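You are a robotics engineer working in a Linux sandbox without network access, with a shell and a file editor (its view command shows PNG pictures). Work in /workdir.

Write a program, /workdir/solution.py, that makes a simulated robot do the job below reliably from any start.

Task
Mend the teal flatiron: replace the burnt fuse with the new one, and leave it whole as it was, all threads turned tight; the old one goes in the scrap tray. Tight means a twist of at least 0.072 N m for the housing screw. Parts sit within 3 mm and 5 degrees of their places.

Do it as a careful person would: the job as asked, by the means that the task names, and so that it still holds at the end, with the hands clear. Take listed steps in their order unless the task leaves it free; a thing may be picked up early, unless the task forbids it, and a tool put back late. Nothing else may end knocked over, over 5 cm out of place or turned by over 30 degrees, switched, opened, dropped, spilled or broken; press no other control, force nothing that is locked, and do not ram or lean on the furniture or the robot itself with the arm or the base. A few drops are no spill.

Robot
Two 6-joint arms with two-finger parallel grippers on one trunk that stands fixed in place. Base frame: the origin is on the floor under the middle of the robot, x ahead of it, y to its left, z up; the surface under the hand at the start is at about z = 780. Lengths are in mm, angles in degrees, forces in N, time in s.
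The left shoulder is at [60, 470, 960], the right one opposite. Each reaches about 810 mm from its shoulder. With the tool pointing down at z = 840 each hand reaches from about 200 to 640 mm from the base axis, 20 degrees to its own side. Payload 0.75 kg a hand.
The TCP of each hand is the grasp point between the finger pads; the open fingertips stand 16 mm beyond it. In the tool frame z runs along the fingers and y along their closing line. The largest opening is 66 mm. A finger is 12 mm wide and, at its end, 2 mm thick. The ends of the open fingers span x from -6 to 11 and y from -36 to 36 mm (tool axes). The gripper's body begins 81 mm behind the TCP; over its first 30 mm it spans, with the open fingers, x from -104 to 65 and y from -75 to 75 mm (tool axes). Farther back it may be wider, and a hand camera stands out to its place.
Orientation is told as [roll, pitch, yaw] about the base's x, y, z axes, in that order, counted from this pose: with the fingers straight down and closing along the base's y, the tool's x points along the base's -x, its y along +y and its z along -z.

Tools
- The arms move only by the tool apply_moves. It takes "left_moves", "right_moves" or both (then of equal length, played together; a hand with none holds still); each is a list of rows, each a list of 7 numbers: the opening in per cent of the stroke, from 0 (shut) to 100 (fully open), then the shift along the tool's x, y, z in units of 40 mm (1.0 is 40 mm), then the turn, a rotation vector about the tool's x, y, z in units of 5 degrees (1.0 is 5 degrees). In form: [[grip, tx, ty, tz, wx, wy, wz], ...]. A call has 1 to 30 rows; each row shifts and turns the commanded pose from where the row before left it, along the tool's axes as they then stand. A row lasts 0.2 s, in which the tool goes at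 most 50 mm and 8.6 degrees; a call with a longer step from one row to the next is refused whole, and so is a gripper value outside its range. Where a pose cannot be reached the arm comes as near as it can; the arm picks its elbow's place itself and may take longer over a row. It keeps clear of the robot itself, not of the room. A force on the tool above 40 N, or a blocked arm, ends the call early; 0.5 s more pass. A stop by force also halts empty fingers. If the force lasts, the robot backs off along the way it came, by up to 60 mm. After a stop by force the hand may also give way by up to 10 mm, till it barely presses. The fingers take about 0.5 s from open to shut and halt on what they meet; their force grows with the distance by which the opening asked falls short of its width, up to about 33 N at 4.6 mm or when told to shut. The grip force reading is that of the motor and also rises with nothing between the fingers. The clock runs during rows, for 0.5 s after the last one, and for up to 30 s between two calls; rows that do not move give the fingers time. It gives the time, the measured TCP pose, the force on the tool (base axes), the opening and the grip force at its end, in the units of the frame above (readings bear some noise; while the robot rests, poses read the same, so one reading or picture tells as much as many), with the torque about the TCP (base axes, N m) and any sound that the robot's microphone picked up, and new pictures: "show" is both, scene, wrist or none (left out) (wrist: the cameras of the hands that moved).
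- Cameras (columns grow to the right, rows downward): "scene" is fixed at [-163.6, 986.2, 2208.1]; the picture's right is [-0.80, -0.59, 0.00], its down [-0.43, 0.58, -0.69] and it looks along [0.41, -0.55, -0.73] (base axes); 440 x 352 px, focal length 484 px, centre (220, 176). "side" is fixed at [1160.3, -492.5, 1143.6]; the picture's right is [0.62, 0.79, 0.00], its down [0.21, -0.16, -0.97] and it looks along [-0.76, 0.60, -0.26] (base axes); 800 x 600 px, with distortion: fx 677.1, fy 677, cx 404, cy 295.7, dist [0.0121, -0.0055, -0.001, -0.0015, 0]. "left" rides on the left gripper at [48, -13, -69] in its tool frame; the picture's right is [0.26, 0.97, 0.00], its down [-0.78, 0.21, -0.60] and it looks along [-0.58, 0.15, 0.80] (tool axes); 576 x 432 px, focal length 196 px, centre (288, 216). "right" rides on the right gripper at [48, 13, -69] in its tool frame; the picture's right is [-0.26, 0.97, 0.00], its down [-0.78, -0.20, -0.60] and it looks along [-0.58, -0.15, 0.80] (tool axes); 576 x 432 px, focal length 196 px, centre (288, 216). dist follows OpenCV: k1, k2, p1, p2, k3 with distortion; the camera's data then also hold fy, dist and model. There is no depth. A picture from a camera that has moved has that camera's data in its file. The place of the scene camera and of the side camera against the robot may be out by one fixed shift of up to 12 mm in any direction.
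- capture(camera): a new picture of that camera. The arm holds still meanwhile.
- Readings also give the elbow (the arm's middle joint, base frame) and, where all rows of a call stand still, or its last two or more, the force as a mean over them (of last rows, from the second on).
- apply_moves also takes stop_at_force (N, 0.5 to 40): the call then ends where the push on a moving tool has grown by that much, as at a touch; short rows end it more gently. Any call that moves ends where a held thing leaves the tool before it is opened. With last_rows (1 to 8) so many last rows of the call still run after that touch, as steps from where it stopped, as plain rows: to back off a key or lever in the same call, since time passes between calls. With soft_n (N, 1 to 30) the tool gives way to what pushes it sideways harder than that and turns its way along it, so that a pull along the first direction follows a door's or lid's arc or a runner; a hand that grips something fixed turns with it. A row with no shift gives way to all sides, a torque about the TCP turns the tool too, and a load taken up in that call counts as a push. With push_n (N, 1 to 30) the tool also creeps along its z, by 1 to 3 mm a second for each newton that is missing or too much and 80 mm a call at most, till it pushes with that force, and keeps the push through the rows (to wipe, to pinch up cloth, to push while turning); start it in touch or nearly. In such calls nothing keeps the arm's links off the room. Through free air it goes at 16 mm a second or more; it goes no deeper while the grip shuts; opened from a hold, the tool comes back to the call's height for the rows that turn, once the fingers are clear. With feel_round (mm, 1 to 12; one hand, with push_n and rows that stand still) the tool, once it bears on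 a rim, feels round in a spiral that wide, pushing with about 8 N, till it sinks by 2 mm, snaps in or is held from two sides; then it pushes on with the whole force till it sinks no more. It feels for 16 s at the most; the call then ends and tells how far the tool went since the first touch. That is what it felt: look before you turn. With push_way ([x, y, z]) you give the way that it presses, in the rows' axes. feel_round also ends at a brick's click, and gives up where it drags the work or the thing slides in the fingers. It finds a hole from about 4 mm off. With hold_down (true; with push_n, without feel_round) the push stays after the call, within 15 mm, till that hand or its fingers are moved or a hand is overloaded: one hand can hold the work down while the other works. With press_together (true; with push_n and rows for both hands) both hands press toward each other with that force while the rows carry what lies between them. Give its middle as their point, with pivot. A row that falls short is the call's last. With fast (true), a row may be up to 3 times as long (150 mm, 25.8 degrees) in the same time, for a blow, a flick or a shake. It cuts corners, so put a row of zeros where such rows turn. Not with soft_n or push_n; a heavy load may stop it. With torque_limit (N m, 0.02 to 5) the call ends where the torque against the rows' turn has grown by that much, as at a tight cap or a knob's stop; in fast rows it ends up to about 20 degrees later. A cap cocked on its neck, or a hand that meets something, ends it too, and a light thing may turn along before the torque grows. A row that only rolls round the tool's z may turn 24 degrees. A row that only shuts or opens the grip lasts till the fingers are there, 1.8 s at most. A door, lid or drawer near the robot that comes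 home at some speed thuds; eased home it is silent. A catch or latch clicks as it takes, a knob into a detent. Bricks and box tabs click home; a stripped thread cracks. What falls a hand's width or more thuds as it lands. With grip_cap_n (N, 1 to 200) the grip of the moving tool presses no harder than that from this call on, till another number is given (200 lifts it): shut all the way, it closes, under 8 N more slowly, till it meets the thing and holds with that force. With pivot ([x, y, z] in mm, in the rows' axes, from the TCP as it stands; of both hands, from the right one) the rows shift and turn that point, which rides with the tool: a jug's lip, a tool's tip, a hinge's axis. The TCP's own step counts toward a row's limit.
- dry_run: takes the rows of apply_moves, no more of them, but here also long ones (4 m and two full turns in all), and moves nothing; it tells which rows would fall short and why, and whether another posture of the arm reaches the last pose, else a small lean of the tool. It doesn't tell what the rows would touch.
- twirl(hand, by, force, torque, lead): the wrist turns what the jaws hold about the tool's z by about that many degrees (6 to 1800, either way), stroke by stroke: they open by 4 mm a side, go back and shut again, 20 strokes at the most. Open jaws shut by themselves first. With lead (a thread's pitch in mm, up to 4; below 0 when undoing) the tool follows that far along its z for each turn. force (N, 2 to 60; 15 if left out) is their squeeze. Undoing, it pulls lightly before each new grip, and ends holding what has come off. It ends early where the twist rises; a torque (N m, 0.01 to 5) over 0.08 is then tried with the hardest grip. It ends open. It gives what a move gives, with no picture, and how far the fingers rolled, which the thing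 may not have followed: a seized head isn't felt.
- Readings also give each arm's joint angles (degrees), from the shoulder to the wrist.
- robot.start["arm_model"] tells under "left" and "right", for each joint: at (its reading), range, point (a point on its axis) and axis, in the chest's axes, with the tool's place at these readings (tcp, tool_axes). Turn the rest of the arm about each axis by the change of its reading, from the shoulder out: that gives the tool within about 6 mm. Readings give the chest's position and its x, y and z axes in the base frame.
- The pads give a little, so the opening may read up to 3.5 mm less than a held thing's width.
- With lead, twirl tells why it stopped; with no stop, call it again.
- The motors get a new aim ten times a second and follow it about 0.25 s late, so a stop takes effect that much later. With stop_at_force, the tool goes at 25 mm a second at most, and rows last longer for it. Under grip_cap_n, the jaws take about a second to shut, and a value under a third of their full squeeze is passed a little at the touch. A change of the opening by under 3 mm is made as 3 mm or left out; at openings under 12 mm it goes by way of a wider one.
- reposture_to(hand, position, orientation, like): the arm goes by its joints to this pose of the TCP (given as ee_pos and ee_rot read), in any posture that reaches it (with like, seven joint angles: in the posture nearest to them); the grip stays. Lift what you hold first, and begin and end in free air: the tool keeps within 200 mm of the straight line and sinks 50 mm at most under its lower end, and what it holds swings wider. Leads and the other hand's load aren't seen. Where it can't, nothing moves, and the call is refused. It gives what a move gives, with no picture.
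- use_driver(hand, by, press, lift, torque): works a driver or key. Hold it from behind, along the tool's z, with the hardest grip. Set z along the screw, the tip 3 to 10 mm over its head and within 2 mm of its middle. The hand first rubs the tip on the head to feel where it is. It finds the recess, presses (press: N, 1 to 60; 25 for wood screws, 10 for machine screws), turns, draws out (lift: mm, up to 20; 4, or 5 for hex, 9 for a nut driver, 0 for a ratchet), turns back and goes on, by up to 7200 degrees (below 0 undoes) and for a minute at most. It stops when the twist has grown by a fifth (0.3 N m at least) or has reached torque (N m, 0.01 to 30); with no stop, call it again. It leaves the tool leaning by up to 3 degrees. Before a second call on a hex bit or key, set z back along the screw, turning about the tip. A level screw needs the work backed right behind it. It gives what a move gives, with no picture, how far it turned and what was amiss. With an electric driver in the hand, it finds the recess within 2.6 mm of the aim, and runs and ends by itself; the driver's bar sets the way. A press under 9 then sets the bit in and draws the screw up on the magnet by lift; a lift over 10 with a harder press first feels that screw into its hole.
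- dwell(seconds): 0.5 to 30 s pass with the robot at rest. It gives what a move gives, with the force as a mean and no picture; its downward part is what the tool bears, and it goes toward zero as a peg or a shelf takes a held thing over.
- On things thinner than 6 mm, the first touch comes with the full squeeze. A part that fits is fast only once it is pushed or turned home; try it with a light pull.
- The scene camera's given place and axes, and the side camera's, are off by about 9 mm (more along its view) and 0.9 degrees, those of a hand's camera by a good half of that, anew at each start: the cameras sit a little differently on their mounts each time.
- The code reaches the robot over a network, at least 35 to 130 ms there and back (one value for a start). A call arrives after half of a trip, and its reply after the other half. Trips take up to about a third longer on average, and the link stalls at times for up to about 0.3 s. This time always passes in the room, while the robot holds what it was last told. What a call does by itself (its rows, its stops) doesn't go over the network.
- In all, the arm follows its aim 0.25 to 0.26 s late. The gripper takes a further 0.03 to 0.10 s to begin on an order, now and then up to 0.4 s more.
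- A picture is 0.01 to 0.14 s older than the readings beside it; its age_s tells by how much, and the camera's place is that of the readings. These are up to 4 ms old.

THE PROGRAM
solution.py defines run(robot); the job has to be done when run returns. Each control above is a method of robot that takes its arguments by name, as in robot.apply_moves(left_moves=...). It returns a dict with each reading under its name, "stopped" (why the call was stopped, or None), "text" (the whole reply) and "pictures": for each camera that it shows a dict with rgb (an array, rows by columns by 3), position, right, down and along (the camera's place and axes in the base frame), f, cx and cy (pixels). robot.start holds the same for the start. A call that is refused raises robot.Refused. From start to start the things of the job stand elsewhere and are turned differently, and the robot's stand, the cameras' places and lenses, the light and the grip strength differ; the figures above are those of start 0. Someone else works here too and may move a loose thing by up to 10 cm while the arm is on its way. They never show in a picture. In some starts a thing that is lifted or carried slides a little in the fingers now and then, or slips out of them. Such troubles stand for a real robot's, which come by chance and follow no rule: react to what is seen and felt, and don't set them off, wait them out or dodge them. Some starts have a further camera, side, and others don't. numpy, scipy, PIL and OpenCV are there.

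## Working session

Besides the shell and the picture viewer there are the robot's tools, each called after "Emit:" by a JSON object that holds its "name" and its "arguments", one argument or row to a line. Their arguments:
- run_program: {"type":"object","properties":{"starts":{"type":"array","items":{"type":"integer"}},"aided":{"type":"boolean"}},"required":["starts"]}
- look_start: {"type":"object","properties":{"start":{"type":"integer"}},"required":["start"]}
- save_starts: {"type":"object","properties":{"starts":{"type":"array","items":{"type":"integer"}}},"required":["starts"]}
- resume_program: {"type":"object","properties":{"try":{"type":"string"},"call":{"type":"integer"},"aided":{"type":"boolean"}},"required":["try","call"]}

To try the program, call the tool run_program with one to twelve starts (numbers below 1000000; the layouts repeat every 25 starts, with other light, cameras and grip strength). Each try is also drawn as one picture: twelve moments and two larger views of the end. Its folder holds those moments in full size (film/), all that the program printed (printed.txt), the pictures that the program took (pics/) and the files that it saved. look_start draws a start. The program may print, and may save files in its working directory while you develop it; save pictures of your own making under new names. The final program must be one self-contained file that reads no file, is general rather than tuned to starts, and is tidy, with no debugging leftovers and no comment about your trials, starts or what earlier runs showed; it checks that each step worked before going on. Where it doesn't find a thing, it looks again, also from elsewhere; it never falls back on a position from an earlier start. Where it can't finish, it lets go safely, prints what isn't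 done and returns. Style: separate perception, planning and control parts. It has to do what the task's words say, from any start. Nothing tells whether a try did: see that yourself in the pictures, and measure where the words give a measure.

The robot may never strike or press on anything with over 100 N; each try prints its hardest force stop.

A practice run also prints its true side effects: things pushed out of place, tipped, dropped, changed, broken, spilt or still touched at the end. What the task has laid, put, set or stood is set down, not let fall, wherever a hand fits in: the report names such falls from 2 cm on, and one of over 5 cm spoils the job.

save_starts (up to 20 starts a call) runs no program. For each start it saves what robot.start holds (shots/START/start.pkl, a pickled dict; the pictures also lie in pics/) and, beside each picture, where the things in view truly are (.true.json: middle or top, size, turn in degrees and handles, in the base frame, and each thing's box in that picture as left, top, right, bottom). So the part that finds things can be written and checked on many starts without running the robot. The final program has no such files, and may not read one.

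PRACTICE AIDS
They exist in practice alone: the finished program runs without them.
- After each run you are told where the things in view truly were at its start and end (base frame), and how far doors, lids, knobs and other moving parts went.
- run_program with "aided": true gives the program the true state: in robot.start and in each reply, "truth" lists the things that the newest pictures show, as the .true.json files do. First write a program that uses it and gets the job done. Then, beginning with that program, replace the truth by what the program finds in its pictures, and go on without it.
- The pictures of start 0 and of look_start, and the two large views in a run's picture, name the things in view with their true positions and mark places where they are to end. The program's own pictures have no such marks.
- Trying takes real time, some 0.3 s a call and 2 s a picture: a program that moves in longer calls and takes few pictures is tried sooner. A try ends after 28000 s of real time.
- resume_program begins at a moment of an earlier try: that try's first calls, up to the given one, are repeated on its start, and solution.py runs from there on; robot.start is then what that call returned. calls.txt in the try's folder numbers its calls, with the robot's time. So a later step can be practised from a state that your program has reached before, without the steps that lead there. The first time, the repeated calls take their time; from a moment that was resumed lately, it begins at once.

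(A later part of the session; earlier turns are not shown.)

```bash
cd /workdir; cat src/c_shapes.py; cat dev/trace.py; cat dev/e47.py
```

```text
class Solid:
    """A convex piece of a thing. A crisp one is measured by its outline, and by its creases if they show."""

    def __init__(self, colour, *corners, crisp=True, creases=True):
        self.colour, self.crisp, self.creases = colour, crisp, creases
        self.corners = np.vstack(corners)
        self.middle = (self.corners.min(0) + self.corners.max(0)) / 2
        self.radius = np.linalg.norm(self.corners - self.middle, axis=1).max()
        self.hull = ConvexHull(self.corners)
        self.planes = np.unique(self.hull.equations.round(5), axis=0)

    def edges(self, spacing):
        """Points along the edges, the edges' directions there and the planes of the two faces that meet."""
        hull = self.hull
        face, slot = np.nonzero(hull.neighbors > np.arange(len(hull.neighbors))[:, None])
        sides = hull.equations[np.c_[face, hull.neighbors[face, slot]]]
        first, second = (self.corners[hull.simplices[face, (slot + k) % 3]] for k in (1, 2))
        lengths = np.linalg.norm(second - first, axis=1)
        bent = np.sum(sides[:, 0, :3] * sides[:, 1, :3], axis=1) < 0.99999
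        counts = np.maximum(lengths / spacing, 1).astype(int) * (bent & (lengths > 0.6))
        edge = np.repeat(np.arange(len(face)), counts)
        share = (np.arange(len(edge)) - (np.cumsum(counts) - counts)[edge] + 0.5) / counts[edge]
        return first[edge] + (second - first)[edge] * share[:, None], unit(second - first)[edge], sides[edge]


class Shape:
    """A rigid part made of solids, with points along its edges to measure it by and to keep clear of."""

    def __init__(self, *solids):
        self.solids = solids
        self.corners = np.vstack([solid.corners for solid in solids])
        edges = [solid.edges(2.5) for solid in solids]
        points, self.tangents, self.sides = (np.vstack(each) for each in zip(*edges))
        counts = [len(each[0]) for each in edges]
        self.points, self.crisp = points, np.repeat([solid.crisp for solid in solids], counts)
        self.sharp = (np.repeat([solid.creases for solid in solids], counts)
                      & (np.sum(self.sides[:, 0, :3] * self.sides[:, 1, :3], axis=1) < 0.45))
        self.low, self.high = self.corners.min(0), self.corners.max(0)
        self.skin = points[np.unique(points // 6, axis=0, return_index=True)[1]]


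PAINT = 0.1


def box(xs, ys, zs):
    ys = ys if np.ndim(ys) else (-ys, ys)
    return np.array(list(itertools.product(xs, ys, zs)), float)


def rod(x, y, radius, zs):
    angles = np.linspace(0, 2 * np.pi, 16, endpoint=False)
    return np.vstack([np.c_[x + radius * np.cos(angles), y + radius * np.sin(angles), np.full(16, z)] for z in zs])


def mark(x, y, radius, z):
    return rod(x, y, radius, (z, z + PAINT))


def layer(xs, widths, zs, between=(0, 1), inner=None):
    """Corners of a boat-shaped layer, from its half widths at even steps along x."""
    shares = np.linspace(*between, 15 if between == (0, 1) else 6)
    x = xs[0] + shares * (xs[1] - xs[0])
    y = CubicSpline(np.linspace(0, 1, len(widths)), widths)(shares)
    other = -y if inner is None else np.full(len(y), inner)
    return np.vstack([np.c_[x, side, np.full(len(x), z)] for z in zs for side in (y, other)])


def rounded(xs, half_width, radius, zs):
    return np.vstack([rod(x, y, radius, zs) for x in (xs[0] + radius, xs[1] - radius)
                      for y in (radius - half_width, half_width - radius)])


def mirrored(corners):
    return corners * (1, -1, 1)


WOOD, TEAL, WHITE, RED = (165, 153, 125), (50, 135, 135), (215, 208, 198), (185, 65, 62)
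BLACK, BLUE, STEEL, BRASS = (60, 62, 72), (165, 190, 195), (150, 148, 143), (150, 120, 45)
DARK, SOOT, PINK, BROWN = (36, 36, 36), (55, 45, 38), (185, 105, 90), (150, 115, 80)

# All parts of the iron are given where they sit in it: x toward its nose, z up from the job board.
SCREWS = {"rear": -107.9, "nose": 81}
NEEDLE_X, FUSE_X = 54.1, -70.8
FLOOR, POST_TOP, SKIRT_TOP, BOX_TOP, TANK_TOP, DECK, HANDLE_TOP = 12.9, 58.2, 29.8, 43.9, 55.0, 62.0, 133.3

BOARD = Shape(Solid(WOOD, box((-403.1, 377.2), (-219.9, 100.0), (-11.4, 0))))


def holder_walls(inner=(6.3, 18.3), outer=(8.5, 20.3), top=15.0):
    for side in (1, -1):
        yield box((FUSE_X + side * inner[0], FUSE_X + side * outer[0]), outer[1], (FLOOR, top))
        yield box((FUSE_X - outer[0], FUSE_X + outer[0]), (side * inner[1], side * outer[1]), (FLOOR, top))


def fuse_piece(ys):
    half = 6.2
    return box((FUSE_X - half, FUSE_X + half), ys, (FLOOR, 23.9))


SOLEPLATE = Shape(
    Solid(STEEL, layer((-113.3, 111.5), (47.4, 51.7, 51.1, 44.3, 28.4, 3.5), (0, 6.8)), creases=False),
    Solid(STEEL, layer((-108.0, 98.0), (40.0, 45.0, 44.5, 39.0, 25.0, 2.0), (0, FLOOR)), crisp=False),
    Solid(PINK, box((6.9,), 35.6, (FLOOR, FLOOR + PAINT)), box((69.9,), 13.9, (FLOOR, FLOOR + PAINT))),
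    Solid(BRASS, rod(NEEDLE_X, 0, 7.1, (FLOOR, 18.5))),
    *(Solid(BRASS, mark(-95.9, side * 28.5, 3.4, 19.0)) for side in (1, -1)),
    *(Solid(BRASS, wall, creases=False) for wall in holder_walls()),
    *(Solid(STEEL, rod(x, 0, 4.9, (FLOOR, POST_TOP)), creases=False) for x in SCREWS.values()),
    *(Solid(DARK, mark(x, 0, 2.8, POST_TOP)) for x in SCREWS.values()),
    Solid(DARK, box((-140.7, -123.6), 29.8, (7.0, 19.7)), creases=False),
    Solid(STEEL, box((-134.0, -131.9), 12.0, (19, 38.0))))

FUSE_END, FUSE_CAP = 18.1, 12.5
BURNT_FUSE = Shape(Solid(SOOT, fuse_piece(FUSE_END), creases=False))
NEW_FUSE = Shape(
    Solid(WHITE, fuse_piece(FUSE_CAP)),
    *(Solid(BRASS, fuse_piece((side * FUSE_CAP, side * FUSE_END)), creases=False) for side in (1, -1)))

SKIRT = Shape(
    Solid(BLACK, layer((-123.6, 124.9), (54.9, 60.2, 60.0, 51.9, 33.4, 3.6), (SKIRT_TOP,)),
          layer((-123.4, 125.2), (55.0, 59.8, 59.9, 51.5, 32.5, 3.3), (6.2,))),
    Solid(BLACK, box((-42.8, 7.2), 14.0, (SKIRT_TOP,)), box((-43.5, 5.2), 12.1, (BOX_TOP,))),
    Solid(DARK, mark(-8.0, 0, 7.0, BOX_TOP)),
    Solid(DARK, box((-34.0, -26.0), 7.0, (BOX_TOP, BOX_TOP + PAINT))),
    Solid(DARK, mark(NEEDLE_X, 0, 4.4, SKIRT_TOP)))


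def tank_layer(between, inner=None):
    return layer((-95.6, 68.8), (47.2, 49.4, 49.1, 45.5, 37.3, 24.3), (SKIRT_TOP, TANK_TOP), between, inner)


TANK_OPENING, TANK_SLOT = (31.4 / 100, 62.9 / 100), 15.0
TANK = Shape(
    Solid(BLUE, tank_layer((0, TANK_OPENING[0]))),
    Solid(BLUE, tank_layer((TANK_OPENING[1], 1))),
    Solid(BLUE, tank_layer(TANK_OPENING, TANK_SLOT)),
    Solid(BLUE, mirrored(tank_layer(TANK_OPENING, TANK_SLOT))),
    Solid(RED, rod(NEEDLE_X, 0, 7.9, (TANK_TOP, TANK_TOP + 1))),
    Solid(BLACK, mark(NEEDLE_X, 0, 4, TANK_TOP + 1), crisp=False))

HOUSING = Shape(
    Solid(TEAL, layer((-122.5, 122.4), (53.2, 58.6, 58.4, 50.6, 32.7, 3.8), (29.5,)),
          layer((-119.5, 118.5), (49.8, 55.0, 54.6, 46.9, 29.3, 2.1), (59.3,)),
          layer((-115.4, 111.0), (44.3, 49.6, 51.7, 43.8, 24.9, 0.1), (DECK,))),
    Solid(TEAL, rounded((-91, 38), 42, 16, (61,)), rounded((-90, 36), 37, 18, (75,)), crisp=False),
    Solid(WHITE, rounded((-89, 34), 34, 20, (76,)), rounded((-88, 26), 16, 11, (113,)), crisp=False),
    Solid(TEAL, rounded((-88, 26), 16, 11, (113,)), rounded((-87, 24), 13, 10, (123,)), crisp=False),
    Solid(TEAL, rounded((-88.1, -40), 14.1, 6.8, (122.7,)), rod(10.2, 0, 14.4, (122.8,)),
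          rounded((-87.7, -40), 14.6, 9.4, (125.9,)), rod(6.2, 0, 14.8, (126.0,)),
          rounded((-85.7, -40), 13.8, 10.7, (130.0,)), rod(1.7, 0, 13.9, (130.6,)),
          rounded((-76.3, -40), 10.0, 7.4, (133.4,)), rod(0.1, 0, 9.9, (133.2,)), creases=False))

HANDLE = Shape(*HOUSING.solids[1:])

NEEDLE = Shape(Solid(RED, rod(NEEDLE_X, 0, 10.9, (61.4, 80.8)), rod(NEEDLE_X, 0, 9.1, (81.7,))))

LOOSE_NEEDLE = Shape(Solid(RED, rod(NEEDLE_X, 0, 3, (16, DECK)), crisp=False),
                     Solid(RED, rod(NEEDLE_X, 0, 12, (DECK, 88)), crisp=False))

HEEL_FACES = -140.4, -126.4
HEEL = Shape(
    Solid(WHITE, box(HEEL_FACES, 42.6, (18.8,)), box(HEEL_FACES, 44.8, (26.4,)), box(HEEL_FACES, 44.5, (42.9,)),
          box(HEEL_FACES, 35.4, (95.8,)), box(HEEL_FACES, 30.1, (102.3,)), box(HEEL_FACES, 22.9, (104.3,))),
    Solid(WHITE, box((-130, -93.3), 29.9, (62.4, 70.9))),
    Solid(DARK, mark(85.0, 0, 8.0, HEEL_FACES[0] - PAINT)[:, ::-1]))

HEADS = {end: Shape(Solid(STEEL, rod(x, 0, 3.9, (DECK, 65.2)), creases=False))
         for end, x in SCREWS.items()}

TRAY_FLOOR, TRAY_RIM = 4.0, rounded((-48.8, 48.8), 38.6, 6.1, (0, 20.6))
TRAY = Shape(Solid(RED, rounded((-48.8, 48.8), 38.6, 6.1, (0, TRAY_FLOOR)), creases=False),
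             *(Solid(RED, TRAY_RIM[side * TRAY_RIM[:, axis] > inner], creases=False)
               for side in (1, -1) for axis, inner in enumerate((44.7, 34.5))))

# The finger on the tool's +y side when the hand is shut.
FINGER_WAIST = box((-14.3, 15.9), (3.6, 17.7), (-20,))
FINGER = Shape(
    Solid(DARK, box((-1.5, 8.4), (0.2, 1.9), (16.7,)), FINGER_WAIST, creases=False),
    Solid(DARK, FINGER_WAIST, box((-20, 21), (1, 26), (-36,)), box((-28, 28), (1, 29), (-58, -78)), crisp=False))
PALM = Shape(Solid(DARK, box((-104, 65), 80, (-76, -210))), Solid(DARK, box((38, 62), 30, (-61, -76))))

# Room that one hand leaves round the other.
OTHER_HAND = Shape(Solid(DARK, box((-12, 19), 12, (20,)), box((-44, 44), 45, (-60,))),
                   Solid(DARK, box((-122, 83), 98, (-56, -230))))

# Room that the hands stay out of without looking: behind the board, and while travelling close over it.
BACKDROP = Shape(Solid(DARK, box((-500, 500), (-400, -245), (-12, 260))))
ODDS_AND_ENDS = Shape(Solid(DARK, box((-500, 500), (-400, 200), (-12, 24))))


# ---- development trace (not part of the final program) ----
import re, pickle, builtins, time, traceback, os, copy
np.set_printoptions(precision=1, suppress=True, linewidth=220)
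_logf = open('log.txt', 'w'); _D = [0]; _J = [None]; _N = [0]; _CALLS = [0]; _T = [0.0]
def log(*a): builtins.print('%6.1f %4d' % (_T[0], _CALLS[0]), ' ' * _D[0] + ' '.join(str(x) for x in a), file=_logf, flush=True)
def _p(pose):
    return '%s y%.1f t%.1f' % (pose[:3, 3], heading(pose), np.degrees(np.arccos(min(abs(pose[2, 2]), 1))))
def _s(a):
    if isinstance(a, Arm): return a.side
    if isinstance(a, Part): return a.name
    if isinstance(a, Thing): return 'iron' if SOLEPLATE in a.shapes else 'tray' if TRAY in a.shapes else 'thing'
    if isinstance(a, Grip): return 'grip(%s lean %s w %s hd %.0f)' % (a.arm.side, a.lean, a.hold.width, heading(a.pose))
    if isinstance(a, Move): return 'move(%s -> %s)' % (_s(a.grip), _p(a.pose))
    if isinstance(a, Stance): return 'stance(%s %s lean %s to %s sw %s)' % (a.arm.side, *a[1:])
    if isinstance(a, View): return 'v%d' % getattr(a, 'n', -1)
    if isinstance(a, np.ndarray) and a.shape == (4, 4): return _p(a)
    if isinstance(a, (list, tuple)): return '[' + ','.join(_s(x) for x in a[:4]) + ('..' if len(a) > 4 else '') + ']'
    if isinstance(a, (float, np.floating)): return '%.2f' % a
    return str(a)
def _wrap(cls, name, after=None, before=True):
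    f = getattr(cls, name, None)
    if f is None: return
    def g(self, *a, **k):
        if before: log('>' + name, *map(_s, a))
        _D[0] += 1; t = time.process_time()
        try: r = f(self, *a, **k)
        finally: _D[0] -= 1
        if after:
            x = after(self, a, r); t = time.process_time() - t
            log('<' + name, x, '(cpu %.1f)' % t if t > 1.5 else '')
        return r
    setattr(cls, name, g)
def _arm(A, T=None):
    o = A.reply
    return '%s %s F%s tz %.3f gap %.1f' % (A.pose[:3, 3], '' if T is None else 'e%s' % offset(T, A.pose), A.force, np.dot(o[A.side + '_ft_torque'], A.pose[:3, 2]), A.gap)
_take = Arm.take; _SEEN = {}
def _take2(self, reply):
    _take(self, reply); _T[0] = reply['time_s']
    x = [l for l in reply['text'].splitlines() if 'heard' in l]
    for l in reply['text'].splitlines():
        key = re.sub(r'[-0-9., \[\]]+', '#', l)[:60]; _SEEN[key] = _SEEN.get(key, 0) + 1
        if not re.match(r'(time_s|left_|right_|chest|truth|heard)', l) and _SEEN[key] < 6: log('TEXT', l[:260])
    if x or reply['stopped']: log('!!', x, (reply['stopped'] or '')[:160], 'F', self.force)
Arm.take = _take2
_CENTRES = {'skirt': (0, 0, 26), 'tank': (-15, 0, 42.5), 'housing': (-1, 0, 82), 'heel rest': (-117, 0, 64), 'soleplate': (-15, 0, 30), 'new fuse': (-72, 0, 19.5), 'burnt fuse': (-72, 0, 19.5)}
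class _Counted:
    def __init__(self, robot): self._r = robot; self.start = robot.start; self.Refused = robot.Refused; self.last = None
    def __getattr__(self, n):
        f = getattr(self._r, n)
        def g(*a, **k):
            if time.time() - _W > _LIMIT: raise _Done()
            _CALLS[0] += 1; r = f(*a, **k); self.last = r; return r
        return g
_view = Arm.view
VIEWS = []
def _shapes(thing): return [next((n for n, v in globals().items() if v is s), None) or next('HEADS.' + e for e, v in HEADS.items() if v is s) for s in thing.shapes]
def _view2(self):
    v = _view(self); v.n = _N[0]; _N[0] += 1
    truth = self.robot.last.get('truth') or []; J = _J[0]
    d = dict(side=self.side, q=self.q.copy(), gap=self.gap, values=self.calibration.values.copy(), mount=self.calibration.mount, gains=self.gains.copy(), truth=truth,
             pic={k: x for k, x in self.picture.items() if k != 'rgb'}, iron=(_shapes(J.iron), J.iron.pose.copy()), board=J.bench.board.pose.copy(),
             loose=[(t.name, _shapes(t), t.pose.copy()) for t in J.bench.loose], held=J.held and J.held.name, t=_T[0], call=_CALLS[0])
    VIEWS.append(d); pickle.dump((self.robot.start['arm_model'], VIEWS), open('views.pkl', 'wb'))
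    if _SAVE_PICS: cv2.imwrite('v%03d.png' % v.n, self.picture['rgb'][..., ::-1])
    out = []
    for t in truth:
        key = next((k for k in ('soleplate', 'screw', 'needle') if k in t['name'] and 'driver' not in t['name']), None) or next((p.name for p in J.bench.loose if p.name in t['name']), None)
        if key and 'centre' in t and _LAST.get((key, round(t['centre'][1] / 60))) != (t['centre'], t.get('yaw'), t.get('tilt')):
            _LAST[key, round(t['centre'][1] / 60)] = (t['centre'], t.get('yaw'), t.get('tilt')); out.append('%s %s y%s t%s' % (key, [round(x) for x in t['centre']], t.get('yaw'), t.get('tilt')))
    log('VIEW', v.n, self.side, '| '.join(out))
    return v
_LIMIT = 5400; _W = time.time(); _LAST = {}; _SAVE_PICS = False
Arm.view = _view2
_Sighting = Bench.sighting
def _sighting(self, thing, views, spread, pose=None, **o):
    s = _Sighting(self, thing, views, spread, pose, **o); ref = thing.pose if pose is None else pose
    if not _QUIET[0]: log('sight', _s(thing), 'q%.2f n%d' % (s.quality, s.count), 'd', np.r_[apply(s.pose, thing.middle) - apply(ref, thing.middle), offset(ref, s.pose)[3:]], 'sd', s.doubt)
    return s
Bench.sighting = _sighting; _QUIET = [0]
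_seek = Bench.seek
def _seek2(self, thing, *a, **k):
    _QUIET[0] += 1
    try: r = _seek(self, thing, *a, **k)
    finally: _QUIET[0] -= 1
    log('seek', _s(thing), r, *( (thing.place, 'y%.1f' % heading(thing.pose)) if r else ())); return r
Bench.seek = _seek2
for _n in 'search pick set_down release insert stand_over turn_screw lost close_on bring draw_out stand_up'.split(): _wrap(Job, _n)
_wrap(Job, 'travel', lambda s, a, r: _s(a[0]) + ' ' + _arm(a[0], a[1]), False)
_wrap(Job, 'locate', lambda s, a, r: '%s %s %s' % (_s(a[0]), a[0].place, _p(a[0].pose)), False)
_wrap(Job, 'calibrate', lambda s, a, r: '%s %s iron %s board %s' % (a[0].side, a[0].calibration.values, _p(s.iron.pose), _p(s.bench.board.pose)))
_wrap(Job, 'ready', lambda s, a, r: _arm(a[0].arm, a[1]), False)
_wrap(Job, 'needle_hangs', lambda s, a, r: r, False)
_wrap(Arm, 'thread', lambda s, a, r: '%s focus e%s' % (_arm(s, a[0]), -s.error(a[0], a[1])), False)
for _n in ('stands_out', 'resists'): _wrap(Job, _n, lambda s, a, r: '%s %s turned %.2f' % (a[1:], r, s.out[a[0].end]), False)
_wrap(Job, 'pick', lambda s, a, r: _arm(a[1].arm), False)
_wrap(Job, 'back_off', lambda s, a, r: _arm(a[0]), False)
for _n in ('parking', 'carry', 'stance'): _wrap(Planner, _n, lambda s, a, r: _s(r), False)
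_wrap(Arm, 'settle', lambda s, a, r: _arm(s, a[0]) + (' focus e%s' % -s.error(a[0], a[4]) if len(a) > 4 else ''), False)
_wrap(Arm, 'sink', lambda s, a, r: _s(r) + ' ' + _arm(s, a[0]), False)
for _n in ('grip', 'press', 'strokes', 'shift'): _wrap(Arm, _n, lambda s, a, r: _s(a) + ' ' + _arm(s), False)
_fh = find_head
def find_head(view, place, *a):
    r = _fh(view, place, *a); log('head', r if r is None else (r - place)[:2], 'in tool', r if r is None else apply(inverse(view.tool), r)); return r
_resync = Arm.resync
def _resync2(self):
    q, c, p = self.q.copy(), self.command.copy(), self.pose; _resync(self); d = offset(p, self.pose)
    if np.abs(d).max() > 1.5 or np.abs(c - self.idle).max() > 2.5 or (c == self.command).all(): log('resync', self.side, 'lead was', c - q, 'moved', d, 'REFUSED' * bool((c == self.command).all()))
Arm.resync = _resync2
_wrap(Job, 'weigh_up', lambda s, a, r: '%s F%s' % (offset(s._g0, s.grip.pose), s.grip.arm.force), False); _wu = Job.weigh_up
def _wu2(self): self._g0 = self.grip.pose; return _wu(self)
Job.weigh_up = _wu2
_cand = candidates
def candidates(*a, **k):
    r = _cand(*a, **k)
    if not _QUIET[0]: log('cands', ['%.2f %s' % (s, apply(p, a[1].middle)[:2].round()) for s, p in r])
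    return r
MOVES = []; _play = Arm.play
def _play2(self, commands, rest=1, **o):
    q0, c0 = self.q.copy(), self.command.copy(); r = _play(self, commands, rest, **o)
    MOVES.append((_CALLS[0], self.side, q0, c0, len(commands), self.q.copy(), self.command.copy(), self.force.copy(), _AIM[0])); _AIM[0] = None
    if len(MOVES) % 20 == 0: pickle.dump(MOVES, open('moves.pkl', 'wb'))
    return r
Arm.play = _play2; _nudge = Arm.nudge; _AIM = [None]
def _nudge2(self, target, *a, **k):
    _AIM[0] = self.calibration.joints(target); return _nudge(self, target, *a, **k)
Arm.nudge = _nudge2
for _c in (Mishap, Stuck):
    def _init(self, *a): Exception.__init__(self, *a); log('**', type(self).__name__, *a)
    _c.__init__ = _init
_steps = Job.steps
class _Done(BaseException): pass
def _steps2(self):
    def one(name, f):
        def g():
            if _UNTIL and _UNTIL in name: raise _Done()
            log('==', name, 'wall %.0f' % (time.time() - _W)); return f()
        return name, g
    return [one(*s) for s in _steps(self)]
Job.steps = _steps2; _UNTIL = None
def run(robot):
    global _W
    _W = time.time()
    job = _J[0] = Job(_Counted(robot))
    m = re.search(r'(?:start|mock/)(\d+)', os.getcwd()); job.n = int(m.group(1)) if m else int(sum(robot.start['left_ee_pos']) * 10); log('cwd', os.getcwd(), job.n)
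    try: job.run()
    except _Done: pass
    except Exception: log(traceback.format_exc()); print(traceback.format_exc()[-500:])
    log('== end wall %.0f' % (time.time() - _W))

# experiment: toppled screws (some starts) and forced drops (others)
_LIMIT = 4700
_SLIP = [None, 0.0]
_follow = Arm.follow
def _follow2(self, path):
    J = _J[0]
    if _SLIP[0] and J.held is _SLIP[0] and J.grip.arm is self:
        pts = np.array([self.pose[:3, 3]] + [self.calibration.tool(q)[:3, 3] for q in path]); run_ = np.cumsum(np.linalg.norm(np.diff(pts, axis=0), axis=1))
        if run_[-1] > _SLIP[1]:
            k = int(np.argmax(run_ > _SLIP[1])); a = self.q if k == 0 else path[k - 1]; before = run_[k - 1] if k else 0
            _follow(self, list(path[:k]) + [a + (path[k] - a) * (_SLIP[1] - before) / (run_[k] - before)])
            part = J.held; _SLIP[0] = None
            log('DROP', part.name, 'from', offset(J.iron.pose, self.pose @ inverse(J.grip.pose)))
            self.grip(J.grip.hold.width + 5, 3); p = self.pose; J.held = None; self.line(raised(p, 20)); self.grip(0, 4); J.held = part; truth(J, part.name, 'screw', 'needle', 'soleplate')
            return 'stopped: the held thing left the tool'
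        _SLIP[1] -= run_[-1]
    return _follow(self, path)
Arm.follow = _follow2
def truth(J, *names):
    T = J.arms[0].robot.capture(camera='scene').get('truth') or []
    T = [t for t in T if any(n in t['name'] for n in names) and 'driver' not in t['name'] and 'centre' in t and t['centre'][0] < 760]
    log('TRUE', ' | '.join('%s %s y%s t%s' % (t['name'].split()[-1], [round(x) for x in t['centre']], t.get('yaw'), t.get('tilt')) for t in T)); return T
def screw_truth(J, end):
    at = apply(J.iron.pose, (SCREWS[end], 0, DECK)); T = [t for t in truth(J, 'screw') if np.linalg.norm(np.array(t['centre'])[:2] - at[:2]) < 30 and t['centre'][2] > 845]
    return T[0].get('tilt') if T else None
ARCS = {'mid': ((0.25, 2.0), (0.6, 3.5), (1, 4.0), (1, 1.5)), 'high': ((0.15, 2.8), (0.5, 5.0), (1, 5.5), (1, 2.0)), 'low': ((0.5, 1.5), (1, 2.2))}
_su = Job.stand_up
def _su2(self, stance, leaning):
    name = _RNG.choice(['mid', 'mid', 'high', 'low']); self.ARC, self.PINCH = ARCS[name], float(_RNG.choice([1.5, 4]))
    t0 = screw_truth(self, stance.end); ahead = unit(self.at_screw(stance)[:3, 0] * (1, 1, 0)); p0 = self.iron.pose
    _su(self, stance, leaning); t1 = screw_truth(self, stance.end)
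    log('CURE', stance.end, name, self.PINCH, 'lean', stance.lean, 'along %.1f across %.1f' % (leaning @ ahead, np.cross(ahead, leaning)[2]), 'gap', _GAP[0], 'tilt', t0, '->', t1)
Job.stand_up = _su2
_GAP = [0]; _pin = Arm.pinching
@contextlib.contextmanager
def _pin2(self, force):
    with _pin(self, force):
        _GAP[0] = [self.gap]; log('pinch', force, _arm(self), 'ff', self.reply[self.side + '_finger_force'])
        yield
        _GAP[0].append(self.gap)
Arm.pinching = _pin2
_wrap(Job, 'recover', lambda s, a, r: '', False); _wrap(Bench, 'seek_fallen', lambda s, a, r: '%s %s %s askew %s' % (r, a[0].place, _p(a[0].pose), a[0].askew))
def topple(J):
    housing = J.parts['housing']; grip = J.any_grip(housing); arm = grip.arm
    if _RNG.random() < 0.25:
        _SLIP[:] = housing, _RNG.uniform(22, 42)
        try: J.pick(housing, grip)
        except Mishap: J.recover()
        if J.held: _SLIP[0] = None; J.arms[0].robot; arm.sink(J.iron.pose @ grip.pose, step=5); J.leave_in_seat()
        if housing in J.bench.loose: J.attempt(lambda: J.put_on(housing))
        return
    J.close_on(J.iron, grip); start = arm.pose; a = _RNG.uniform(0, 6.283); d = 2.0 * np.array([np.cos(a), np.sin(a), 0])
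    arm.line(raised(start, 14), 3); arm.settle(shifted(raised(start, 13), d), .4, 1.2); arm.sink(shifted(raised(start, 4), d)); arm.sink(start, beyond=2, bearing=4)
    arm.resync(); arm.grip(46, 3); J.back_off(arm)
_st47 = Job.steps
def _st47b(self):
    global _RNG
    _RNG = np.random.default_rng(self.n); J = self; S = _st47(self); P = self.parts
    def cure(end):
        t = screw_truth(J, end); log('START', end, t)
        if t is None or t >= 15:
            for _ in range(2):
                try: J.back_off(J.stand_over(end).arm, 25); break
                except Mishap: pass
            log('RESULT', end, t, '->', screw_truth(J, end))
    def dropped(name, f, p):
        first = [True]
        def g():
            if first[0]: _SLIP[:] = (P[name], _RNG.uniform(35, 125)) if _RNG.random() < p else (None, 0); log('== x', name, _SLIP[1], 'wall %.0f' % (time.time() - _W))
            first[0] = False; f(); truth(J, name, 'soleplate')
        return name, g
    if self.n % 25 in (8, 17, 22, 3, 12, 0, 5):
        return S[:5] + [('t', lambda: (log('== topple wall %.0f' % (time.time() - _W)), topple(J))), ('n', lambda: cure('nose')), ('r', lambda: cure('rear'))] * 30
    def off(name, rest):
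        if P[name] not in J.bench.loose: J.parked = [p for p in J.parked if p is not P[name]]
        J.take_off(P[name], [P[n] for n in rest])
    on = lambda n, p: dropped(n, lambda: J.put_on(P[n]), p); of = lambda n, r, p: dropped(n, lambda: off(n, r), p)
    return (S[:6] + [of('tank', ['skirt'], 1), of('skirt', [], 1), dropped('burnt fuse', S[8][1], .6), on('new fuse', .6), on('skirt', .4), of('skirt', [], 1), on('skirt', 0), on('tank', .4),
                     of('tank', [], 1), on('tank', 0), on('housing', .7), S[13], S[14]])
Job.steps = _st47b
```

```bash
cd /workdir; cat dev/ed.py; cat dev/mk2.sh; cat dev/allplans.sh; cat dev/build.sh; ls dev | tr '\n' ' '; grep -h " head " runs/058*/log.txt | awk '{print $4,$5,$6}' | tr -d '[]' | awk 'NF>=2 && $1!="None"{d=sqrt($1*$1+$2*$2); b=int(d*2)/2; c[b]++} END{for(k in c) print k, c[k]}' | sort -n | tr '\n' ';'
```

```text
def edit(p,*pairs):
    s=open(p).read()
    for a,b in pairs:
        assert s.count(a)==1,(p,a[:60],s.count(a)); s=s.replace(a,b)
    open(p,'w').write(s)
def between(p,a,b,new):
    s=open(p).read(); assert s.count(a)==1,(a,s.count(a)); i=s.index(a); j=s.index(b,i+1); open(p,'w').write(s[:i]+new+s[j:])
#!/bin/bash
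# mock runs, two at a time; prints a digest
cd /workdir; printf '%s\n' "$@" | xargs -P2 -I{} sh -c 'timeout 900 python3 dev/mock.py {} > /tmp/m_$(echo {} | cut -d" " -f1) 2>&1'
for a in "$@"; do n=${a%% *}; echo "--- $a"; cut -c1-200 /tmp/m_$n | tail -8; grep -e '== end' -e '\*\*' -e 'MOCK [oesuj]' mock/$n/log.txt | cut -c1-230 | sed 's/np.float64//g;s/: True//g' | tail -${TAIL:-12}; done
cd /workdir; (timeout 550 python3 dev/plans.py 0 1 2 3 4 5 8 > /tmp/p1 2>&1 &  timeout 550 python3 dev/plans.py 10 12 16 17 22 23 > /tmp/p2 2>&1; wait); cat /tmp/p1 /tmp/p2
#!/bin/bash
# build.sh [extra dev files...]: solution.py = src/*.py + extras
cd /workdir; cat src/*.py "$@" > solution.py; python3 -m py_compile solution.py && wc -l solution.py
allplans.sh an2.py an3.py an4.py an5.py an6.py an7.py an8.py b_cand.py build.sh cal5.py chart.py e1.py e10.py e11.py e12.py e13.py e14.py e15.py e16.py e17.py e18.py e19.py e2.py e20.py e21.py e22.py e23.py e24.py e25.py e26.py e27.py e28.py e29.py e3.py e30.py e31.py e32.py e33.py e34.py e35.py e36.py e37.py e38.py e39.py e4.py e40.py e41.py e42.py e43.py e44.py e45.py e46.py e47.py e5.py e6.py e7.py e8.py e9.py ed.py fitcal.py fitdims.py fitted.py kin.py last.sh lg.sh lib.py mk.sh mk2.sh mock.py mockx.sh mont.py old_control.py plans.py rect.py rv.py sfm.py sl.sh sl2.sh stances.py strk.py sysid.py t1.py t2.py t3.py t4.py t_jit.py t_mv.py t_nh.py t_th.py tmp.py tr.py trace.py turns.py vis.py vt.py x2.py xlib.py 0 181;0.5 188;1 86;1.5 18;2 7;2.5 3;4 2;5 1;6 1;6.5 2;7 1;8 1;
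```

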